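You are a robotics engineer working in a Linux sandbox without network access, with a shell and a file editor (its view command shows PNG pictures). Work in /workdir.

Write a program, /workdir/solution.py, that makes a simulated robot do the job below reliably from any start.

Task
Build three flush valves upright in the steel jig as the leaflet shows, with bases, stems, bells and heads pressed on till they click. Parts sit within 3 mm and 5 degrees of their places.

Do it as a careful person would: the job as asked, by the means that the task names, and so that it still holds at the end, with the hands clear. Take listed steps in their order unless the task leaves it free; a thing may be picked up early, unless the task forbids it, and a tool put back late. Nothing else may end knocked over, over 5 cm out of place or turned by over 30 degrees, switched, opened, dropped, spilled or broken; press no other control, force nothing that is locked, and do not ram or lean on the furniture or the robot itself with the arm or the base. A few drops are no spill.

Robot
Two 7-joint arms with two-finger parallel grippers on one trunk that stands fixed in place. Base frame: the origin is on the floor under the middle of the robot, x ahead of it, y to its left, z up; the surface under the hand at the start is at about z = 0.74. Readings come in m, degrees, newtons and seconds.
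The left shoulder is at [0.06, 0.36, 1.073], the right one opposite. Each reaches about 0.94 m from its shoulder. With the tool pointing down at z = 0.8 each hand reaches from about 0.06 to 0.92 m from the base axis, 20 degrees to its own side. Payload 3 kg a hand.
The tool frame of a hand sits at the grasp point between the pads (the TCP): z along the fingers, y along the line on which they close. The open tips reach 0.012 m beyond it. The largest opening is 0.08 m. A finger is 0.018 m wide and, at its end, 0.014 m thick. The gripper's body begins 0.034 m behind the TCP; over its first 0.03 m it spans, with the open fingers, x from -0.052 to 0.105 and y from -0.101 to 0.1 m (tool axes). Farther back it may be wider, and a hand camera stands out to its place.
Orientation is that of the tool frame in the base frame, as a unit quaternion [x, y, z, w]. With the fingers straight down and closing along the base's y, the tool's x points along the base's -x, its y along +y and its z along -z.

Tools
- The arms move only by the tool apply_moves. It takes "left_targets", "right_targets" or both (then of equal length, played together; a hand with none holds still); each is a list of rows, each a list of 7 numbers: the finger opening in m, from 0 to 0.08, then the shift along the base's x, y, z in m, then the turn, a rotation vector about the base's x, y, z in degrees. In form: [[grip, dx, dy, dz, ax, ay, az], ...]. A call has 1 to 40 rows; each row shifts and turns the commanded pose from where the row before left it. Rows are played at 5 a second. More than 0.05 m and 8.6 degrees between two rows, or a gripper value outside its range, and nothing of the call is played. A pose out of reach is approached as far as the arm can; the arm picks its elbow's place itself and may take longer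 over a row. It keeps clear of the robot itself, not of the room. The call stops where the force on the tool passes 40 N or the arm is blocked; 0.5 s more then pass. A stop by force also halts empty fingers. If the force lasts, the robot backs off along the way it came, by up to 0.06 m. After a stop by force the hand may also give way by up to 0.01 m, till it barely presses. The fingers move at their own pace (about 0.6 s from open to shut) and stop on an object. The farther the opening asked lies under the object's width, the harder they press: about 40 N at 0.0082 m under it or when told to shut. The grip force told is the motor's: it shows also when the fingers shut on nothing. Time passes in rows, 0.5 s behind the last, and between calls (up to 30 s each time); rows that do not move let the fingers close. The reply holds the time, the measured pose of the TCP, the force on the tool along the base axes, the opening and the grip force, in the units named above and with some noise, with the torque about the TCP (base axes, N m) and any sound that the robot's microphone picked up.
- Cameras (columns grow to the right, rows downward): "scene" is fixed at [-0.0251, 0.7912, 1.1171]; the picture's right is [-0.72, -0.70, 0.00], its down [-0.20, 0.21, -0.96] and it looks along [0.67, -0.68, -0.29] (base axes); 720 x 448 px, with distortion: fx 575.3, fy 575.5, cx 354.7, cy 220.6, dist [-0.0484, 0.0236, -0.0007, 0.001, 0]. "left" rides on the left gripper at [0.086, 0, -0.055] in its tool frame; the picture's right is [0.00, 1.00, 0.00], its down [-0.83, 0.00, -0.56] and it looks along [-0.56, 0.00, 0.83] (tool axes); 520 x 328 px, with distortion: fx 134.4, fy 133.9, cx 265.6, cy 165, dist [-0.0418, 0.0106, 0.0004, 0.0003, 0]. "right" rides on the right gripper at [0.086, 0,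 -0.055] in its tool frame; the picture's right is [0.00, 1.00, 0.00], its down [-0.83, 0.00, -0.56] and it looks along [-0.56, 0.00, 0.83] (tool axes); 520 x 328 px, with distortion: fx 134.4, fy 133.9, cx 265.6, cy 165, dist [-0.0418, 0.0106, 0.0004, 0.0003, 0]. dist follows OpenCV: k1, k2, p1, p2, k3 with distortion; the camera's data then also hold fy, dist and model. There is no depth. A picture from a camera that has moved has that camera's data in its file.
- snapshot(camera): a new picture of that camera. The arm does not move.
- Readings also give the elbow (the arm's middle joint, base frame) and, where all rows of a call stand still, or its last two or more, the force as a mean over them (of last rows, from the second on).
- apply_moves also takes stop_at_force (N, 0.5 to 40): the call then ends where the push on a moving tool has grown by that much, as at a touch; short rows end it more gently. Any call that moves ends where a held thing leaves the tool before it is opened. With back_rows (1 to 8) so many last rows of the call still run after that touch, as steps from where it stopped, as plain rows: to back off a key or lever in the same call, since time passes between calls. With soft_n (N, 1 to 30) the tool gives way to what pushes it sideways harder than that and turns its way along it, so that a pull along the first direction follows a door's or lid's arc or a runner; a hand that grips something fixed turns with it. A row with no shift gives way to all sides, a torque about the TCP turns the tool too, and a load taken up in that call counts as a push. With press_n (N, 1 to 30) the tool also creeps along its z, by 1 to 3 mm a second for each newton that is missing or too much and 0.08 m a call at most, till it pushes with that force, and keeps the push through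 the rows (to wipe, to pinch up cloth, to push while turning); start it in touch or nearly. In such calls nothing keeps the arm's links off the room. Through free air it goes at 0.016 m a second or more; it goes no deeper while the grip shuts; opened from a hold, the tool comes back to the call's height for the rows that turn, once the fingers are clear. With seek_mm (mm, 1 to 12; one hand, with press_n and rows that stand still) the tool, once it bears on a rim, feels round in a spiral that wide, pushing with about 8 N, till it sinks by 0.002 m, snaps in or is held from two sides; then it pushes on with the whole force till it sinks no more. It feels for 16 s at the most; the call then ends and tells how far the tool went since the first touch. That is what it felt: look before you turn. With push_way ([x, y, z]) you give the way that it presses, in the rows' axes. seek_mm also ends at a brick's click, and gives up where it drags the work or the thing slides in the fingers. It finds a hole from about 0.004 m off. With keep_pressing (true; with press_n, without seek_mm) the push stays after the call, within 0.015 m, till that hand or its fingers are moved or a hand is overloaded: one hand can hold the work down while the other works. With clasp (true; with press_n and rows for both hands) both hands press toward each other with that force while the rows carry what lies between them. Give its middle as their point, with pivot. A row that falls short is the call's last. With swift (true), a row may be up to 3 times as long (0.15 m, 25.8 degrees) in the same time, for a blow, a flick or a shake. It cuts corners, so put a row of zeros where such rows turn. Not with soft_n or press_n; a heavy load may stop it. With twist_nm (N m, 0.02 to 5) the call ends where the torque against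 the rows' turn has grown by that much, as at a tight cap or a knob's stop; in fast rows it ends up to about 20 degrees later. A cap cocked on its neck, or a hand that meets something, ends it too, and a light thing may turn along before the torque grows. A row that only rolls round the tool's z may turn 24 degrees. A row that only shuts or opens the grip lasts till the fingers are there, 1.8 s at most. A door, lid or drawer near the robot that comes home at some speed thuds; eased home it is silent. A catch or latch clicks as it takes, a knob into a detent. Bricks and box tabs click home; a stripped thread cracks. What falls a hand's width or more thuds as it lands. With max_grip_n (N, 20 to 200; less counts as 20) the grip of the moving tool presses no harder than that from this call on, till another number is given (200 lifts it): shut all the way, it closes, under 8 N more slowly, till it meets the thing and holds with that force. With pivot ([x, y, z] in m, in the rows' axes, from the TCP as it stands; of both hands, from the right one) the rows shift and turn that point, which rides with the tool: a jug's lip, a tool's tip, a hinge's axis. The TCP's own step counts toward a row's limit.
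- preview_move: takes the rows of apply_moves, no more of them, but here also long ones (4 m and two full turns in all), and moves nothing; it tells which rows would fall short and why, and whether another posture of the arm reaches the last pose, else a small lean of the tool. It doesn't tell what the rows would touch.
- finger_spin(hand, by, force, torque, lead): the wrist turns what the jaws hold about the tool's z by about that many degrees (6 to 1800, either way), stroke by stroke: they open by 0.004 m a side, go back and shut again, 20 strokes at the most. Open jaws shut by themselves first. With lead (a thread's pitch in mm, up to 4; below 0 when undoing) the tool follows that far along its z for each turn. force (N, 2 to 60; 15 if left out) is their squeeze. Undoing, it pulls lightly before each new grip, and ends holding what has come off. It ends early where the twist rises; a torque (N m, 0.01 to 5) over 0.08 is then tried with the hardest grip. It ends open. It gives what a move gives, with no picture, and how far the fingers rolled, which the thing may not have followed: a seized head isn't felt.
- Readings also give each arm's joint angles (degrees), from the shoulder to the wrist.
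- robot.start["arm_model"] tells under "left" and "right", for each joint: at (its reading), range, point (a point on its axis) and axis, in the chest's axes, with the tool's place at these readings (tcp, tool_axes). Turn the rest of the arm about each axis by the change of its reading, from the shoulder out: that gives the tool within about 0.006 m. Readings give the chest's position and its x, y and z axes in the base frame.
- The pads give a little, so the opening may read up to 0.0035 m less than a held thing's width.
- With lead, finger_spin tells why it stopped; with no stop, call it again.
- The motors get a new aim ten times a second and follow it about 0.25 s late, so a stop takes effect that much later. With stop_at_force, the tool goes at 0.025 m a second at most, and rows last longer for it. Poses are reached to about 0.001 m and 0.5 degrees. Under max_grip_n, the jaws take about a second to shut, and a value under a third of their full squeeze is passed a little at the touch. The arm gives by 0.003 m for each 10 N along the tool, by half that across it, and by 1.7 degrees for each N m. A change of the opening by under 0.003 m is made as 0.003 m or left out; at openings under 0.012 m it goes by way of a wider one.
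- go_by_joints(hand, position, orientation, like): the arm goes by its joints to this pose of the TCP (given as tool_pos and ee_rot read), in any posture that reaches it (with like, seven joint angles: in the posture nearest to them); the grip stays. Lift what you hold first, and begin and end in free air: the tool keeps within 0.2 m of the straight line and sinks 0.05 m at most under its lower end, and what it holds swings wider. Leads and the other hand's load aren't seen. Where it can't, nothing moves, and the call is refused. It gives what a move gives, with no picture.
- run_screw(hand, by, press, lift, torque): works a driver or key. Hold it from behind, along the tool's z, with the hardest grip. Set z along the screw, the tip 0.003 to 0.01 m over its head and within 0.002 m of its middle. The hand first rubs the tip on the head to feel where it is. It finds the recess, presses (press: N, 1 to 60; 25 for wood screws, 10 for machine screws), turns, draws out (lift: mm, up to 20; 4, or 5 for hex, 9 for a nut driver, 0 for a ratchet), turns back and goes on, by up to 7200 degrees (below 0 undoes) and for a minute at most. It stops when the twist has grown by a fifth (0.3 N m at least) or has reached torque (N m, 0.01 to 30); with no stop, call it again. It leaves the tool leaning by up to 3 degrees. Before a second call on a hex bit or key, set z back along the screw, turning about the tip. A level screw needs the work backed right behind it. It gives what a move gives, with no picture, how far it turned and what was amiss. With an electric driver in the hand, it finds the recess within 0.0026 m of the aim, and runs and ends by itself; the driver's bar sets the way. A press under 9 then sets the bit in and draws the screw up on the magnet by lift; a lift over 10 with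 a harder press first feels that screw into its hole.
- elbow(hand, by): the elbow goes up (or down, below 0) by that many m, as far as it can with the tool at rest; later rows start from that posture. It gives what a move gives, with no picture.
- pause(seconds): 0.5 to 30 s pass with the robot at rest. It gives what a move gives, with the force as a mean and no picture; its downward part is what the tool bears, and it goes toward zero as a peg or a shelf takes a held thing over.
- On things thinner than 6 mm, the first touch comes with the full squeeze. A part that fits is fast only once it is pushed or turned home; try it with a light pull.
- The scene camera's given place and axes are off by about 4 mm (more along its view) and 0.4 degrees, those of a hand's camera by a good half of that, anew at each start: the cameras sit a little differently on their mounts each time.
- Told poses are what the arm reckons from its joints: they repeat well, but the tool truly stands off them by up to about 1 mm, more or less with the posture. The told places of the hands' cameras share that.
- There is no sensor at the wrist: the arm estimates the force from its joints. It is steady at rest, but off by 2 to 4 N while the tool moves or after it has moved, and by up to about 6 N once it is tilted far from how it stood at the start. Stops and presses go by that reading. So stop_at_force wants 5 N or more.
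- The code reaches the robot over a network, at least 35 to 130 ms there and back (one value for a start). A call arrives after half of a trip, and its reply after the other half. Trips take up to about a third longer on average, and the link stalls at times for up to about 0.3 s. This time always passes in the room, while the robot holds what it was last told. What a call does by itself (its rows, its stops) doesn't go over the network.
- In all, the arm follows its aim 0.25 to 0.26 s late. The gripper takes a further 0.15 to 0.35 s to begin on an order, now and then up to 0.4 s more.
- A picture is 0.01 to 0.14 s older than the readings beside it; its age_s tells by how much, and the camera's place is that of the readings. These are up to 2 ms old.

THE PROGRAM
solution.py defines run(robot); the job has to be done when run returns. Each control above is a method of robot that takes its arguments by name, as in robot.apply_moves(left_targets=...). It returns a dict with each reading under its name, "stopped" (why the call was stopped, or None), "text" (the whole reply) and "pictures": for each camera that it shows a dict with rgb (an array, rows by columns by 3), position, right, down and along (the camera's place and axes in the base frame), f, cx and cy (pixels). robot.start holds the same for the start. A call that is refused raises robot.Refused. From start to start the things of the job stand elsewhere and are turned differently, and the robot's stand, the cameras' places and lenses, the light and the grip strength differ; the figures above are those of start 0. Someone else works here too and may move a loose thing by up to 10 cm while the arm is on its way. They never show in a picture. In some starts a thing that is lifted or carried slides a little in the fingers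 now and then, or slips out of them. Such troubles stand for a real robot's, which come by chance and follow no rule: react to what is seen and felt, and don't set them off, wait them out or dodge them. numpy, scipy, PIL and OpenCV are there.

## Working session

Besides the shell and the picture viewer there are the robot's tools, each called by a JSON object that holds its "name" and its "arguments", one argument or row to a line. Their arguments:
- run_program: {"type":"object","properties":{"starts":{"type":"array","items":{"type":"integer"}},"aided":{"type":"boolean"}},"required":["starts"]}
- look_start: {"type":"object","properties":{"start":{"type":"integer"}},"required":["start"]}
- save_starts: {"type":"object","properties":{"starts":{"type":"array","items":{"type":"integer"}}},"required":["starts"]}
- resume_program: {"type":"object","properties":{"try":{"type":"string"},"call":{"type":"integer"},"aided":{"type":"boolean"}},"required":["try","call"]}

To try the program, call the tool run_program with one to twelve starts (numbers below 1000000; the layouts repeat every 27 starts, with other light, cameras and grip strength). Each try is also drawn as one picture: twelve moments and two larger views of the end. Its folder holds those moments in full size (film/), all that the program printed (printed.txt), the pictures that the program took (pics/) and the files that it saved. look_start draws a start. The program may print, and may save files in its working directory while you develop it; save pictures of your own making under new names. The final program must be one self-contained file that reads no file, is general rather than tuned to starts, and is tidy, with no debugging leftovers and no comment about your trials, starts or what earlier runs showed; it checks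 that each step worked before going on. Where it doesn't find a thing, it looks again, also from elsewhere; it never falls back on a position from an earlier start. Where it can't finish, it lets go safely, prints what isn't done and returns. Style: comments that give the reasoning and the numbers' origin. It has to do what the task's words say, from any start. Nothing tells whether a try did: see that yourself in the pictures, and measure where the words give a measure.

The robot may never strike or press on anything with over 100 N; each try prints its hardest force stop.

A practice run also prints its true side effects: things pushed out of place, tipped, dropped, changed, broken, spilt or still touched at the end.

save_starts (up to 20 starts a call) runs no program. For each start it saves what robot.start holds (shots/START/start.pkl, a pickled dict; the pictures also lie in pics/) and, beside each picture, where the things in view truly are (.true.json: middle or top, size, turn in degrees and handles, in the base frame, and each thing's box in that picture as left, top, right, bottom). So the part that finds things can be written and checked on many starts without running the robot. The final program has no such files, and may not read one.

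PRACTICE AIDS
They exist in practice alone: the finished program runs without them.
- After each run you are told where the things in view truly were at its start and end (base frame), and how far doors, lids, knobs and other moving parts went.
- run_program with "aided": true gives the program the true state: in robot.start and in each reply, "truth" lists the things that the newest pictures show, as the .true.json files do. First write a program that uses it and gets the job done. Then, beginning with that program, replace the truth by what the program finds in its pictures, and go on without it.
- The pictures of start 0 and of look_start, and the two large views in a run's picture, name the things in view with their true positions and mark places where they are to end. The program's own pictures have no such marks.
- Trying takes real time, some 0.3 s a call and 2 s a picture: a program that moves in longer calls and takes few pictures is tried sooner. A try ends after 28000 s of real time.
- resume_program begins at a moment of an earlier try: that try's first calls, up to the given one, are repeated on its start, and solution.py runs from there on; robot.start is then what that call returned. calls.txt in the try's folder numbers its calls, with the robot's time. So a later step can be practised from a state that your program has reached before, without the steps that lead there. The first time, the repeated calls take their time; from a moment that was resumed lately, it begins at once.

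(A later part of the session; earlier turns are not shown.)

```bash
cd /workdir && cat src/p_job.py
```

```text
# ---------------------------------------------------------------- the job

RETRIES = np.array([0 * X, 0 * X, X, -X, Y, -Y]) * 2.5 * MM     # sideways offsets for a part that won't go in


class Job:
    """Takes the parts to their seats, checks each step, and recovers from what goes wrong."""

    def __init__(self, robot):
        self.bench = Bench(robot)
        self.world, self.arm = self.bench.world, self.bench.arms[0]
        self.heading = None                     # the hold that the hand is on its way to
        self.remarks = []

    # ------------------------------------------------------------ taking

    def approach(self, hold):
        """Bring the open hand to where its straight way to a hold begins."""
        self.arm, self.heading = hold.arm, hold
        self.bench.use(hold.arm)
        hold.arm.fingers(hold.opening)
        hold.arm.travel(self.world, hold.empty.q, hold.empty.poses[-1])

    def home_in(self, part, hold):
        """Come near a part, looking at it on the way. Returns the tool pose that suits where it really lies."""
        arm, kind, known = self.arm, part.shape, self.world.without(part).things
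        planned, views, stops, motion = Thing(kind, part.pose), [], hold.empty.poses[::-1], np.eye(4)
        for T in stops + [shifted(hold.pose, 0.04 * unit(pos(stops[-1]) - pos(hold.pose)))]:
            if views:
                arm.line(motion @ T, 0.012)
            views.append(arm.look())
            seen = level(refind(planned, views, known, at_rest(planned)))
            latest, count = support(seen, visible_edges(seen, views[-1:], known))
            note("seen", self, seen, views, planned.pose, latest, count)
            if seen.seen > 25:
                part.pose = pose(pos(seen.pose), frame(axis(seen.pose), axis(planned.pose, 0))) if kind.round else seen.pose
            motion = part.pose @ inv(planned.pose)
            astray = norm(pos(motion @ hold.pose) - pos(hold.pose)) > 0.007 or norm(rotvec(rot(motion))) > np.radians(12)
            if count > 25 and (latest < 0.25 or seen.support < (0.45 if astray else 0.3) or not colour_suits(seen, views[-1:])):
                self.refute(part, "is not where it was")
            if astray:
                self.heading = None
                raise Hindrance(f"the {kind.name} lies otherwise than planned for")
        return motion @ hold.pose

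    def close_on(self, part, hold, T):
        """Feel the way to the tool pose T and grip. Tells whether the part is between the fingers."""
        arm = self.arm
        touched = arm.feel(T, 7)
        if norm(pos(arm.pose) - pos(T)) > 0.004:
            touched = arm.feel(T, 10)
        if norm(pos(arm.pose) - pos(T)) > 0.004:
            raise Trouble(f"the fingers met something on the way to the {part.shape.name}")
        if not touched:
            arm.settle(T)
        for _ in range(3):
            arm.fingers(hold.width - SEATS[part.shape].squeeze)
            arm.rows(np.zeros((2, 6)))
            note("grip", arm, part, T)
            excess = arm.gap - hold.width + MM                  # the pads give by about 1 mm
            if -0.004 < excess < 0.003 and arm.squeeze > 2:
                return True
            arm.fingers(hold.opening)
            if excess < 0:
                break
            arm.rows([np.r_[1.5 * MM * (axis(part.pose) if part.shape is BASE else Z), 0, 0, 0]])      # a tip has caught a flange or a holder
        return False

    def refute(self, part, reason):
        self.bench.remove(part)
        self.bench.refuted.append(part)
        raise Trouble(f"the {part.shape.name} {reason}")

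    def take(self, part, hold):
        """Grip a part and lift it into free air."""
        self.approach(hold)
        if not self.close_on(part, hold, self.home_in(part, hold)):
            self.refute(part, "did not come between the fingers")
        arm, shift, self.heading = self.arm, pos(self.arm.pose) - pos(hold.pose), None
        self.bench.remove(part)
        arm.held = SimpleNamespace(shape=part.shape, pose=inv(arm.pose) @ part.pose, width=arm.gap, opening=hold.opening)
        turned = rot(arm.pose)
        for T in hold.lifting.poses:
            arm.line(pose(pos(T) + shift, turned), 0.012)

    def measure(self):
        """See how the part sits in the fingers, also with the other arm if that is watching. Returns the pictures."""
        arm = self.arm
        views = [arm.look()] + [other.look() for other in self.bench.arms if other is not arm and not other.parked]
        part = refind(arm.part, views, self.world.things + [arm.hand], in_hand(arm.part, arm.pose))
        note("held", arm, part, views)
        arm.held.pose = inv(arm.pose) @ part.pose
        return views

    # ------------------------------------------------------------ putting

    def bring(self, place, watched=False):
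        """Carry the part to above its place; if it has slid in the fingers, by a way that suits that."""
        arm, goal, arrived = self.arm, place.part.pose, False
        for _ in range(6):
            self.measure()
            if apart(arm.held.shape, arm.held.pose, place.grip) > 0.008:
                self.bench.use(arm)
                place, arrived = self.bench.planner().place_held(arm, [goal]), False
                if place is None:
                    break
            if arrived:
                arm.line(shifted(self.aim(goal), self.height_over(goal) * Z), 0.01)
                return
            self.heading, arrived = place, True
            arm.travel(self.world, place.lowering.q, place.lowering.poses[-1])
            if watched:
                self.bench.post(arm, goal)
        raise Hindrance(f"the {arm.held.shape.name} has slid too far in the fingers")

    def aim(self, goal):
        """The tool pose that brings the held part to the goal; a round part keeps its spin."""
        held = self.arm.held
        if held.shape.round:
            goal = pose(pos(goal), frame(axis(goal), axis(self.arm.part.pose, 0)))
        return goal @ inv(held.pose)

    def height_over(self, goal):
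        return pos(self.arm.part.pose)[2] - pos(goal)[2]

    def sight(self, socket):
        """The held part's seat as the pictures show it beside the part, so that the arm's and the cameras' errors cancel."""
        views = self.measure()
        arm, part = self.arm, self.arm.part
        seat, under = self.bench.seat(part.shape, socket), self.bench.under(part.shape, socket)
        seen, lean = Thing(under.shape, under.pose), 0.5 if under.shape is STEM else 0.01       # a stem stands loose in its base
        for view in views[1:]:
            view.mount = view.mount.loosened()
        fit([part, seen], views, self.world.without(under).things + [part, seen, arm.hand], (4, 3, 2, 2),
            [in_hand(part, arm.pose), doubt_of((1.2, 1.2, 0.1), (lean, lean, 0.01))], [view.mount for view in views[1:]])
        mouth = pos(seat) + SEATS[part.shape].entry * Z
        shift = carry(seen.pose @ inv(under.pose), mouth[None])[0] - mouth
        note("sight", arm, seen, part, views, shift)
        arm.held.pose = inv(arm.pose) @ part.pose
        return shifted(seat, shift * (seen.support > 0.25))

    def descend(self, goal, enough):
        """Down by feel till the part is within `enough` of the goal's height, or blocked. Tells which."""
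        arm = self.arm
        for _ in range(6):
            before = self.height_over(goal)
            arm.feel(shifted(arm.pose, -(before + 0.006) * Z), 8, 0.005 if before > 0.04 else 0.002)
            note("touch", arm, goal)
            if self.height_over(goal) < enough:
                return True
            if self.height_over(goal) > before - MM:
                break
        return False

    def press(self, seat, clicks):
        """Push harder and harder till it clicks. The fits take up to 25 N, the reading is off by up to 6 N,
        and the arm gives by up to 0.8 mm a newton."""
        arm, rest = self.arm, self.arm.force[2]
        for newtons in (27, 33, 36):
            if arm.clicks > clicks:
                break
            arm.line(shifted(arm.pose, -(self.height_over(seat) + 0.028) * Z), 0.0012,
                     stop_at_force=float(np.clip(newtons - arm.force[2], 10, 39)), may_stop=True)
            note("press", arm, seat)
            for _ in range(4):
                if (push := arm.force[2] - rest) > 4:
                    arm.rows([[0, 0, push * 0.4 * MM, 0, 0, 0]])
        if arm.clicks > clicks and self.height_over(seat) > 0.004:      # the robot has backed off, and lifted the valve
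            self.descend(seat, 0.004)

    def insert(self, socket):
        """Lower the held part into its seat, and press it till it clicks if it is one that does."""
        arm, kind = self.arm, self.arm.held.shape
        spec, seat, clicks = SEATS[kind], self.bench.seat(kind, socket), arm.clicks
        height = spec.entry + 0.005
        arm.line(shifted(self.aim(seat), height * Z), 0.01)
        for attempt, offset in enumerate(RETRIES):
            if attempt == 1 and kind is not STEM:
                self.bench.post(arm, seat)
            seat = self.sight(socket)
            above = shifted(self.aim(seat), offset + height * Z)
            if angle(axis(above), axis(arm.pose)) > 0.4 or angle(axis(above, 0), axis(arm.pose, 0)) > 0.4 or norm(pos(above) - pos(arm.pose)) > 0.002:
                arm.feel(above, 15)
            arm.settle(above, pos(arm.held.pose))
            note("above", arm, seat)
            if self.descend(seat, spec.drop + spec.fit + 0.002):
                if not spec.fit:
                    return
                self.press(seat, clicks)
            if arm.clicks > clicks:
                return
            height = self.height_over(seat) + 0.008
            arm.line(shifted(arm.pose, 0.008 * Z), 0.003)
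        raise Trouble(f"the {kind.name} does not go home")

    def withdraw(self, *things, over=TABLE):
        """Back the hand out into free air, past these things too."""
        arm = self.arm
        load = moved(arm.held.pose, arm.held.shape.skin) if arm.held else None
        leads = [[0.02 * Z], [0.03 * unit(Z - axis(arm.pose))]] if arm.held else empty_leads(arm.pose)
        way = way_out(arm, self.world.including(*things), arm.pose, arm.q, arm.gap, leads, load, True, over)
        if way is None:
            arm.feel(shifted(arm.pose, 0.06 * unit(Z - axis(arm.pose) * (not arm.held))), 15)
        for T in way.poses if way else ():
            arm.line(T, 0.012)

    def let_go(self, opening):
        """Open the fingers and back out."""
        parts, self.arm.held, self.heading = [self.arm.part] if self.arm.held else [], None, None
        self.arm.fingers(opening)
        with contextlib.suppress(Hindrance):
            self.bench.use(self.arm)
        self.withdraw(*parts)

    def set_down(self, place):
        """Put the held part on the bench, and see where it comes to rest."""
        arm, goal = self.arm, place.part.pose
        self.bring(place)
        arm.line(shifted(self.aim(goal), 0.012 * Z), 0.01)
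        self.descend(goal, 0.004)
        part = Thing(arm.held.shape, shifted(arm.part.pose, -self.height_over(goal) * Z))
        self.let_go(arm.held.opening)
        views = [arm.look()]
        seen = level(refind(level(part), views, self.world.things, at_rest(part)))
        note("placed", arm, seen, views, part.pose)
        if seen.support < 0.35 or not colour_suits(seen, views):
            raise Trouble(f"the {part.shape.name} is not where it was put")
        self.bench.add(seen)

    def fix(self, place, socket):
        """Seat the held part and let go. A click shows that it is home; a ring is looked at."""
        kind, opening = self.arm.held.shape, self.arm.held.opening
        self.bring(place, kind is STEM)         # a stem's pin has the least play, and is far from the fingers
        clicks = self.arm.clicks
        try:
            self.insert(socket)
        except Trouble:
            if not SEATS[kind].fit or self.arm.clicks == clicks:        # what has clicked must never be lifted again
                raise
        if SEATS[kind].fit:
            self.bench.install(kind, socket)
        self.let_go(opening)
        if not SEATS[kind].fit:
            self.bench.inspect(kind, socket)
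        if (kind, socket) not in self.bench.built:
            raise (Trouble if kind in self.bench.lacking() else Hindrance)(f"the {kind.name} has missed its seat")

    def turn_head(self, head, degrees):
        """Turn a head that is already on, by its sleeve."""
        world = self.bench.planner().world.without(head)
        options = sorted((hold for arm in self.bench.arms for hold in holds(arm, world, HEAD, head.pose)), key=lambda hold: hold.cost)
        hold = next((hold for hold in options if hold.empty), None)
        if hold:
            self.approach(hold)
            for T in hold.empty.poses[-2::-1]:
                hold.arm.line(T, 0.012)
            if self.close_on(head, hold, hold.pose):
                hold.arm.line(about(pos(head.pose), pose(0 * Z, turn(Z, degrees))) @ hold.arm.pose)
            self.let_go(hold.opening)

    def true_up(self, socket):
        """Look at a finished valve. Its head shows whether it stands right; a loop that points astray is turned."""
        head, seat = self.bench.built[HEAD, socket], self.bench.seat(HEAD, socket)
        for last in (False, False, True):
            views = self.bench.look_around(pos(seat) + 0.02 * axis(seat, 0), -0.03, 1.1)
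            seen = refind(Thing(HEAD, seat), views, self.world.without(head).things, doubt_of((2, 2, 1), (1, 1, 10), lever=pos(seat) - head.middle))
            astray = np.degrees(rotvec(rot(seen.pose) @ rot(seat).T)[2])
            note("head", seen, views, seat)
            if seen.support < 0.3 or abs(astray) < 2.5 or last:
                break
            head.pose = seen.pose
            self.turn_head(head, -astray)
        if seen.support < 0.3 or abs(astray) > 5 or norm(pos(seen.pose) - pos(seat)) > 0.004:
            self.remarks.append(f"Valve {SOCKETS.index(socket) + 1} from the left does not look right.")

    # ------------------------------------------------------------ the order of work

    def advance(self, kind, socket):
        """Make one move towards seating a part of this kind. False if there is none to make."""
        bench, seat = self.bench, self.bench.seat(kind, socket)
        for part in bench.lying_at(seat):
            if part.shape is kind and not SEATS[kind].fit:      # a ring may have fallen home by itself
                bench.remove(part)
                bench.inspect(kind, socket)
        if (kind, socket) in bench.built:
            return True
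        parts = bench.lying_at(seat) or [part for part in bench.loose if part.shape is kind]
        if parts and parts[0].shape is not kind:
            move, arrives = bench.planner().aside(parts[0]), False
        else:
            move, arrives = bench.planner().towards(parts, shifted(seat, SEATS[kind].drop * Z))
        note("plan", move, arrives)
        if move:
            self.take(move.part, move.pick)
            if arrives:
                self.fix(move.place, socket)
            else:
                self.set_down(move.place)
        return bool(move)

    def recover(self, look):
        """Free the hand, and look at the place again if something may have moved."""
        arm, point = self.arm, pos(self.arm.pose)
        if self.heading:
            self.world.shunned.append(self.heading.pose)
        self.heading = None
        with contextlib.suppress(Hindrance):
            self.bench.use(arm)
        if arm.held:
            self.withdraw()
            self.bench.use(arm)
            self.measure()
            planner = self.bench.planner()
            place = planner.place_held(arm, free_places(arm.held.shape, planner.world, planner.spots, arm))
            if place is None:
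                raise Trouble(f"there is no place to put the {arm.held.shape.name} down")
            self.set_down(place)
        elif arm.grip < arm.gap + 0.004:
            arm.fingers(arm.gap + 0.012)
        self.withdraw(over=0.98 if look else TABLE)
        if look:
            self.bench.search(point)

    def attempt(self, step):
        """Do a step, and clear up after it if it fails. Returns what the step does, or None."""
        try:
            return step()
        except Trouble as trouble:
            print(f"Not this time: {trouble}.")
            note("trouble", self, trouble)
            look = not isinstance(trouble, Hindrance)
        for _ in range(3):
            try:
                return self.recover(look)
            except Trouble as trouble:
                print(f"While clearing up: {trouble}.")
                note("trouble", self, trouble)
                look = True
        raise Trouble("the hand can't be freed")

    def build(self):
        """The leaflet's steps in their order: three washers, three bases, three seals, three stems, three bells, three heads."""
        bench = self.bench
        for kind in KINDS:
            effort = dict.fromkeys(bench.open_sockets(kind), 0)         # moves spent on each socket; one is the rule
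            while sockets := [socket for socket in bench.open_sockets(kind) if effort[socket] < 12]:
                if bench.lacking().keys() - bench.lost:
                    self.attempt(functools.partial(bench.search, pos(bench.jig.pose)))
                socket = min(sockets, key=lambda socket: effort[socket] // 6)
                stuck = self.attempt(functools.partial(self.advance, kind, socket)) is False
                effort[socket] += 6 if stuck else 1
                if stuck:
                    self.world.shunned.clear()
                    for part in [part for part in bench.loose if part.shape is kind]:
                        self.attempt(functools.partial(bench.review, part.middle))
        for socket in SOCKETS:
            if (HEAD, socket) in bench.built:
                self.attempt(functools.partial(self.true_up, socket))

    def finish(self):
        """Leave the hands empty and clear, and say what is not done."""
        with contextlib.suppress(Trouble):
            if self.arm.held:
                self.arm.feel(shifted(self.arm.pose, (TABLE - pos(self.arm.pose)[2]) * Z), 6)
                self.let_go(self.arm.held.opening)
        for arm in self.bench.arms:
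            with contextlib.suppress(Trouble):
                self.bench.use(arm)
        for number, socket in enumerate(SOCKETS, 1):
            if undone := [kind.name for kind in KINDS if (kind, socket) not in self.bench.built]:
                self.remarks.append(f"Valve {number} from the left lacks its {', '.join(undone)}.")
        print("\n".join(self.remarks) or "All three valves are built.")


def run(robot):
    job = Job(robot)
    try:
        job.bench.survey()
        note("survey", job.bench)
        job.build()
    except Trouble as trouble:
        print(f"Giving up: {trouble}.")
    job.finish()
```

```bash
cd /workdir && cat src/n_scene.py src/m_arm.py
```

```text
# ---------------------------------------------------------------- knowing the bench

# For each kind, in mm: the height of its foot above the bench when home; how far above that it is let go, since the
# fingers reach no deeper; where on the way down it first meets its seat; where its push fit begins; and the squeeze.
Seat = namedtuple("Seat", "height drop entry fit squeeze")
SEATS = {kind: Seat(*np.array(numbers) * MM) for kind, numbers in {
    WASHER: (58, 7, 7, 0, 3), BASE: (15.5, 0, 50, 5, 20), SEAL: (70, 35, 35, 0, 3),
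    STEM: (69, 0, 6, 6, 20), BELL: (91, 0, 218, 12, 20), HEAD: (279.5, 0, 29, 19, 20)}.items()}
UNDER = {SEAL: BASE, STEM: BASE, BELL: STEM, HEAD: STEM}        # what a part goes into or onto, if not the jig

# Survey poses: x and y from the jig, yaw of the hand. Differing yaws let the fit tell a camera's own error from the scene.
SURVEY = {"right": [(-0.2, -0.35, 0), (0, -0.55, 0), (0.15, -0.52, 90), (0.22, -0.33, 90), (0.22, -0.33, 170), (-0.05, -0.3, 60),
                    (0.02, -0.32, 0), (0.2, -0.42, 0), (0.15, -0.25, -60), (-0.1, -0.15, -90), (0.02, -0.1, 0)],
          "left": [(-0.08, 0.34, 0), (0.1, 0.34, 0), (0.05, 0.25, -90), (0.05, 0.2, 30), (-0.05, 0.05, 0)]}
FURNITURE = {"right": [(RIGHT_MAT, (-0.018, -0.32)), (LEAFLET, (0.165, 0)), (TRAY, (0.222, -0.66))], "left": [(LEFT_MAT, (-0.021, 0.32))]}
SEARCH = [(x, y, 0) for x in (-0.05, 0.25) for y in (0, -0.3, 0.3, -0.6, 0.6)]      # from the jig; they cover the bench


class Bench:
    """Where everything is, and the looking that keeps this true."""

    def __init__(self, robot):
        self.robot, self.world = robot, World()
        self.arms = self.world.arms = [Arm(robot, "left"), Arm(robot, "right")]
        self.jig, self.loose, self.built, self.refuted, self.lost = None, [], {}, [], set()

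    # ------------------------------------------------------------ bookkeeping

    def add(self, part):
        self.loose.append(part)
        self.world.things.append(part)

    def remove(self, part):
        self.loose.remove(part)
        self.world.things.remove(part)

    def install(self, kind, socket):
        self.built[kind, socket] = Thing(kind, self.seat(kind, socket))
        self.world.things.append(self.built[kind, socket])

    def lacking(self):
        """How many parts of each kind are unaccounted for, the large kinds first."""
        known = [thing.shape for thing in self.world.things + [arm.held for arm in self.arms if arm.held]]
        return {kind: 3 - known.count(kind) for kind in (BELL, STEM, BASE, SEAL, WASHER, HEAD) if known.count(kind) < 3}

    def doubts(self, part):
        """How often such a part was thought to lie just there, and could not be had."""
        return sum(part.shape is ghost.shape and apart(part.shape, part.pose, ghost.pose) < 0.008 for ghost in self.refuted)

    def seat(self, kind, socket):
        """Where a part belongs, with a head's loop pointing right along the jig."""
        return self.jig.pose @ pose([0, socket * MM, SEATS[kind].height], turn(Z, -90))

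    def under(self, kind, socket):
        return self.built.get((UNDER.get(kind), socket), self.jig)

    def lying_at(self, seat):
        """The loose part that lies on this socket, as a list of one or none."""
        return [part for part in self.loose if norm((part.middle - pos(seat))[:2]) < 0.05][:1]

    def open_sockets(self, kind):
        """The sockets that are ready for a part of this kind, those farthest from its mat first."""
        earlier = KINDS[:KINDS.index(kind)]
        order = SOCKETS if kind in (STEM, BELL, HEAD) else SOCKETS[::-1]
        return [s for s in order if (kind, s) not in self.built and all((other, s) in self.built for other in earlier)]

    def spots(self, centre, half, step=0.007, margin=0):
        """Grid points on the bench, which reaches from 0.24 m before the jig to the wall, and 0.8 m to its sides."""
        spots = grid(centre, half, step)
        x, y, _ = (spots - pos(self.jig.pose)).T
        return spots[(x > margin - 0.24) & (x < 0.46 - margin) & (np.abs(y) < 0.8 - margin)]

    def planner(self):
        return Planner(self.world, self.loose, self.spots(pos(self.jig.pose), (0.45, 0.8), 0.03, 0.055))

    # ------------------------------------------------------------ placing the cameras

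    def use(self, arm):
        """Park the other arm. If this one is in its way, this one makes room first."""
        for other in self.arms:
            if other is not arm and not other.parked:
                try:
                    other.go_home(self.world)
                except Hindrance:
                    if not arm.in_free_air(self.world):
                        raise
                    arm.go_home(self.world)
                    other.go_home(self.world)

    def looks(self, arm, places, height):
        """Pictures from above these points, each with the hand at a yaw; from higher up or nearer where that must be."""
        self.use(arm)
        for point, yaw in places:
            reach = (point - arm.points[0]) * [1, 1, 0]
            point = (arm.points[0] + reach * min(1, 0.76 / norm(reach))) * [1, 1, 0]
            if arm.reach(self.world, pose(point + np.outer(np.arange(height, 1.2, 0.03), Z), turn(Z, yaw) @ DOWN)):
                yield arm.look()

    def look_around(self, point, distance, height, count=2, yaws=(-60, 50, 0, 110, -120, 170)):
        """Pictures of a point from several sides, by the arm that is at work if it is about as near as the other."""
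        arm = min(self.arms, key=lambda arm: norm(arm.points[0] - point) + 0.12 * arm.parked)
        views = list(itertools.islice(self.looks(arm, [(point - distance * turn(Z, yaw) @ X, yaw) for yaw in yaws], height), count))
        if len(views) < 2:
            raise Hindrance("the hand finds no place to look from")
        return views

    def post(self, holder, seat):
        """Send the idle arm to watch a part go to its seat. The holder's own camera lies in the plane of its pads,
        so a slide in that plane shows best along the line on which they close."""
        arm, part = next(arm for arm in self.arms if arm is not holder), holder.part
        yaw, dip, distance, roll = np.reshape(np.meshgrid(np.arange(0, 360, 15), (10, 25, 40), (0.2, 0.25, 0.3), (-90, 90)), (4, -1))
        sights = turn(Z, yaw) @ turn(Y, 90 + dip) @ turn(Z, roll)
        eyes = pos(part.pose) + 0.03 * Z - distance[:, None] * axis(sights)
        poses = pose(eyes, sights @ turn(X, -14)) @ inv(CAMERA)             # tipped, to have the part clear of the fingers
        points = carry(part.pose, part.shape.dots[::19])
        hidden = np.any([thing.hides(np.tile(points, (len(eyes), 1)), np.repeat(eyes, len(points), 0))
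                         for thing in self.world.things + [holder.hand]], 0).reshape(len(eyes), -1).mean(1)
        cost = 2 * hidden - np.abs(axis(sights) @ axis(holder.pose, 1)) + 3 * distance + 0.1 * best_postures(arm, self.world, poses)[1]
        holder.body = np.vstack([holder.body - [0, 0, down, 0] for down in np.linspace(0, part.pose[2, 3] - seat[2, 3], 6)])
        arm.reach(self.world, poses[np.argsort(cost)])
        note("post", arm, holder)

    # ------------------------------------------------------------ finding

    def find_jig(self):
        views = [arm.first_view for arm in self.arms] + [View(self.robot.start["pictures"]["scene"], Mount(3, 0.4))]
        for arm in self.arms:
            arm.line(shifted(arm.pose, (1.12 - pos(arm.pose)[2]) * Z))
        for enough, x, y in ((0.42, 0.55, -0.05), (0.38, 0.7, -0.15), (0.34, 0.7, 0.15), (0.3, 0.45, 0.1)):
            jig = find_furniture(JIG, (0.64, -0.04), 0.2, [0], views)
            if jig.support > enough:
                return jig
            views += self.look_around(np.array([x, y, TABLE]), 0.05, 1.06)
        raise Trouble("the jig is nowhere to be seen")

    def survey(self):
        """Find the jig, the furniture and all parts, and learn how the hands' cameras sit."""
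        world, views = self.world, {}
        world.floor = 1.01                      # nothing is known yet: stay above the leaflet and a standing stem
        self.jig = self.find_jig()
        middle = pos(self.jig.pose)
        world.things.append(self.jig)
        world.wall = middle[0] + 0.46
        for arm in self.arms:
            views[arm] = list(self.looks(arm, [(middle + [x, y, 0], yaw) for x, y, yaw in SURVEY[arm.side]], 1.05))
            arm.mount.align(views[arm], arm.pads)
            fit([self.jig], views[arm], (), (6, 4, 3), STANDING, [arm.mount])
            for shape, at in FURNITURE[arm.side]:
                world.things.append(find_furniture(shape, middle[:2] + at, 0.05, [-4, 0, 4], nearest(views[arm], middle + [*at, 0], 5), world.things))
            spots = self.spots(middle + [0.1, 0.35 * arm.sign, 0], 0.45)
            for kind in (BASE, SEAL, WASHER) if arm.side == "left" else (BELL, STEM, HEAD):
                for part in find_parts(kind, 3, spots, views[arm], world.things):
                    self.add(part)
        world.things.append(Thing(CLOTH, next(t.pose for t in world.things if t.shape is TRAY)))
        world.floor = TABLE
        for arm in self.arms[::-1]:
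            views[arm] += self.looks(arm, [(middle + 0.02 * arm.sign * Y, yaw * arm.sign) for yaw in (-90, 10, 60)], 0.91)
        fit([self.jig] + self.loose, sum(views.values(), []), world.things, (4, 3, 2, 2),
            [STANDING] + [at_rest(part) for part in self.loose], [arm.mount for arm in self.arms], 2)

    def perches(self, kind, socket):
        """Rough poses of a part that was let go over a socket."""
        tilts = np.array([np.eye(3)] + [turn(way, 12) for way in (X, -X, Y, -Y)])
        spins = turn(Z, np.arange(0, 1 if kind.round else 360, 15))
        heights = np.outer(np.arange(0, SEATS[kind].drop + SEATS[kind].fit + 0.004, 0.004), Z)
        return self.seat(kind, socket) @ pose(heights[:, None, None], tilts[:, None] @ spins).reshape(-1, 4, 4)

    def inspect(self, kind, socket):
        """Look closely at a ring that was let go over its seat, and count it as in, or as loose."""
        seat, under = self.seat(kind, socket), self.under(kind, socket)
        views = self.look_around(pos(seat), -0.03, 0.88)
        for part in find_perched(kind, self.perches(kind, socket), views, self.world.things):
            seen = Thing(under.shape, under.pose)
            fit([level(part), seen], views, self.world.without(under).things + [part, seen], (3, 2, 2), [at_rest(part), doubt_of([1] * 3, [0.1] * 3)])
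            off = pos(part.pose) - carry(seen.pose @ inv(under.pose), pos(seat)[None])[0]
            note("inspect", part, views, off)
            # A washer has 2.3 mm of play in its recess, and one that has missed it rides on the rim, where the fingers
            # can get it; so each vain grip speaks for its being home. A seal can miss only by staying on the cage.
            play = 0.0025 + 0.0015 * self.doubts(part)
            if part.support > 0.3 and (off[2] < 0.008 if kind is SEAL else norm(off[:2]) < play and off[2] < play - 0.0015):
                return self.install(kind, socket)
            if part.support > 0.3:
                return self.add(part)
        return None

    def follow_up(self, thing, views):
        """Find a mat or the jig anew if it has been pushed."""
        known, probe = self.world.without(thing).things, Thing(thing.shape, thing.pose)
        fit([probe], views, known, (6, 4, 3, 2), STANDING)
        if probe.seen > 200 and probe.support < 0.3:
            yaws = np.degrees(rotvec(rot(thing.pose))[2]) + np.arange(-20, 21, 5)
            probe = max(probe, find_furniture(thing.shape, pos(thing.pose), 0.11, yaws, views[::2], known), key=lambda t: t.support)
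        note("furniture", thing, probe)
        if probe.seen > 200 and probe.support > 0.3 and apart(thing.shape, probe.pose, thing.pose) > 0.004:
            motion = probe.pose @ inv(thing.pose)
            for rider in [thing, *(self.built.values() if thing is self.jig else ())]:
                rider.pose = motion @ rider.pose

    def review(self, point, least=0.42):
        """Look around a point: check what should be there, and find the parts that are lacking."""
        stems_in = all((STEM, socket) in self.built for socket in SOCKETS)      # a loose one might stand in the way
        try:
            views = self.look_around(point, 0.08, 0.98 if stems_in else 1.05, 6, (170, 100, 45, 0, -45, -100))
        except Hindrance:
            return
        for thing in [thing for thing in self.world.things if norm((thing.middle - point)[:2]) < 0.22]:
            if thing.shape in (JIG, LEFT_MAT, RIGHT_MAT):
                self.follow_up(thing, views)
            elif thing in self.loose:
                probe = Thing(thing.shape, thing.pose)
                fit([probe], views, self.world.without(thing).things, (4, 3, 2))
                note("check", thing, probe, views)
                if probe.seen > 50 and (probe.support < 0.33 or apart(thing.shape, probe.pose, thing.pose) > 0.005 or not colour_suits(probe, views)):
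                    self.remove(thing)
        for kind, count in self.lacking().items():
            found = find_parts(kind, count, self.spots(point, 0.25), views, self.world.things)
            for socket in self.open_sockets(kind):
                if norm((pos(self.seat(kind, socket)) - point)[:2]) < 0.25:
                    found += find_perched(kind, self.perches(kind, socket), views, self.world.things)
            for part in sorted(found, key=lambda part: -part.support)[:count]:
                note("found", part, views)
                if part.support > least + 0.05 * self.doubts(part):
                    self.add(part)

    def search(self, point):
        """Review the bench, outward from a point, till nothing is lacking; the second round is less choosy."""
        self.review(point)
        places = sorted(pos(self.jig.pose) + SEARCH, key=lambda place: norm((place - point)[:2]))
        for least, place in itertools.product((0.42, 0.33), places):
            if not self.lacking().keys() - self.lost:
                return
            self.review(place, least)
        self.lost |= self.lacking().keys()
# ---------------------------------------------------------------- moving an arm

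class Trouble(Exception):
    """A step went wrong; the hand is to be freed and the place looked at again."""


class Hindrance(Trouble):
    """A step can't go as planned, but nothing was touched."""


class Arm(Chain):
    """One arm: its readings, its camera and its moves."""

    def __init__(self, robot, side):
        super().__init__(robot.start["arm_model"][side], np.array(robot.start["chest position"]))
        self.robot, self.side, self.sign = robot, side, 1 if side == "left" else -1
        self.mount = Mount(1.5, 0.2)
        self.grip, self.held = OPEN, None       # the opening asked for; the held part's shape and pose in the tool's frame
        self.clicks, self.trail, self.rng = 0, [], np.random.default_rng(0)
        self.read(robot.start)
        self.first_view = View(robot.start["pictures"][side], self.mount, self.gap)
        self.pads = carry(inv(self.first_view.told) @ self.pose, PADS)
        self.park = pose([0.3, 0.62 * self.sign, 1.16], DOWN)
        q, reached = self.postures(self.park[None], 12)
        self.home = min(q[reached], key=self.strain)

    def read(self, reply):
        def reading(name):
            return np.array(reply[f"{self.side}_{name}"])
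        self.pose = pose(reading("tool_pos"), Rotation.from_quat(reading("ee_rot")).as_matrix())
        self.q, self.force = np.radians(reading("joint angles")), reading("wrist_force")
        self.gap, self.squeeze = float(reading("finger_gap")), float(reading("finger_force"))
        self.body = np.vstack([self.links(self.q[None])[0], moved(self.pose, self.load())])
        return reply

    @property
    def parked(self):
        return norm(pos(self.pose) - pos(self.park)) < 0.02

    @property
    def part(self):
        """The held part, where it is now."""
        return Thing(self.held.shape, self.pose @ self.held.pose)

    @property
    def hand(self):
        return Thing(hand_shape(self.gap), self.pose)

    def bounds(self):
        middle = self.body[:, :3].mean(0)
        return middle, (norm(self.body[:, :3] - middle) + self.body[:, 3]).max()

    def distance(self, points, reach):
        return (cdist(points, self.body[:, :3]) - self.body[:, 3]).min(1)

    def load(self):
        """Balls of the hand and of what it holds, in the tool's frame."""
        hand = hand_balls(self.gap)
        return np.vstack([hand, moved(self.held.pose, self.held.shape.skin)]) if self.held else hand

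    def call(self, control, may_stop=False, **arguments):
        """Use a control, and check by its reply that the move went through and the part is still held."""
        try:
            reply = self.read(control(**arguments))
        except self.robot.Refused as refusal:
            raise Hindrance(f"a move was refused ({refusal})") from None
        self.clicks += bool(re.search(r"heard:.*(snap|click)", reply["text"]))
        stopped = reply["stopped"] or ""
        if self.held and (self.squeeze < 1.5 or self.gap < self.held.width - 0.006 or "left the tool" in stopped):
            name, self.held = self.held.shape.name, None
            raise Trouble(f"the {name} slipped out of the fingers")
        if stopped and not may_stop:
            raise Trouble(f"a move was stopped ({stopped})")
        return reply

    def rows(self, rows, **options):
        rows = [[float(self.grip), *map(float, row)] for row in rows]
        return self.call(self.robot.apply_moves, **{f"{self.side}_targets": rows}, **options)

    def line(self, T, step=0.02, **options):
        """Straight to a pose, `step` metres a row."""
        shift, turning = pos(T) - pos(self.pose), np.degrees(rotvec(rot(T) @ rot(self.pose).T))
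        count = int(np.clip(np.ceil(max(norm(shift) / step, norm(turning) / 5)), 1, 40))
        return self.rows([np.r_[shift, turning] / count] * count, **options)

    def feel(self, T, newtons=9, step=0.005):
        """Slowly to a pose. Tells whether something stopped the hand on the way."""
        return bool(self.line(T, step, stop_at_force=newtons, may_stop=True)["stopped"])

    def settle(self, T, point=np.zeros(3)):
        """Correct the last millimetre, till a point of the tool's frame is where the pose T has it."""
        for _ in range(3):
            error = carry(T, point[None])[0] - carry(self.pose, point[None])[0]
            if norm(error) < 0.4 * MM:
                break
            self.rows([np.r_[error, 0, 0, 0]])

    def fingers(self, opening):
        self.grip = float(np.clip(opening, 0, OPEN))
        self.rows(np.zeros((2, 6)))

    def hop(self, goal, T=None, splits=3):
        """One move by joints. It is halved where it would stray or sink more than the robot allows, or is refused;
        a short piece that is still refused goes by rows."""
        line = self.forward(np.linspace(self.q, goal, 21))[0]
        p, T = pos(line), line[-1] if T is None else T
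        if not splits or (norm(p - np.linspace(p[0], p[-1], 21)).max() < 0.13 and p[:, 2].min() > p[[0, -1], 2].min() - 0.03):
            with contextlib.suppress(Hindrance):
                return self.call(self.robot.go_by_joints, hand=self.side, position=pos(T).tolist(),
                                 orientation=Rotation.from_matrix(rot(T)).as_quat().tolist(), like=np.degrees(goal).tolist())
        if not splits:
            return self.line(T)
        self.hop((self.q + goal) / 2, None, splits - 1)
        return self.hop(goal, T, splits - 1)

    def travel(self, world, goal, T):
        """Through free air to the tool pose T in the posture `goal`."""
        stops = route(self, world, self.q, goal, self.load(), 5)
        if stops is None:
            raise Hindrance("there is no free way for the arm")
        self.trail += [self.q, *stops[:-1]]
        for q in stops[:-1]:
            self.hop(q)
        self.hop(goal, T)
        if norm(pos(self.pose) - pos(T)) > 0.006:
            raise Hindrance("the arm fell short")

    def go_home(self, world):
        self.travel(world, self.home, self.park)

    def in_free_air(self, world):
        return world.clearance(moved(self.pose, self.load()), self) > 0.01

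    def reach(self, world, poses):
        """Go to the first of these tool poses that lies in free air and within reach. Tells whether there was one."""
        for T in poses[world.clearance(moved(poses, self.load()), self) > FREE_AIR][:30]:
            q, reached = self.postures(T[None], 10)
            q = q[reached][world.clearance(self.links(q[reached]), self) > FREE_AIR]
            if len(q):
                with contextlib.suppress(Hindrance):
                    self.travel(world, min(q, key=lambda q: self.strain(q) + 0.4 * np.abs(q - self.q).max()), T)
                    return True
        return False

    def look(self):
        """A picture, once the hand has come to rest."""
        self.call(self.robot.pause, seconds=0.5)
        return View(self.robot.snapshot(camera=self.side)["pictures"][self.side], self.mount, self.gap)
```

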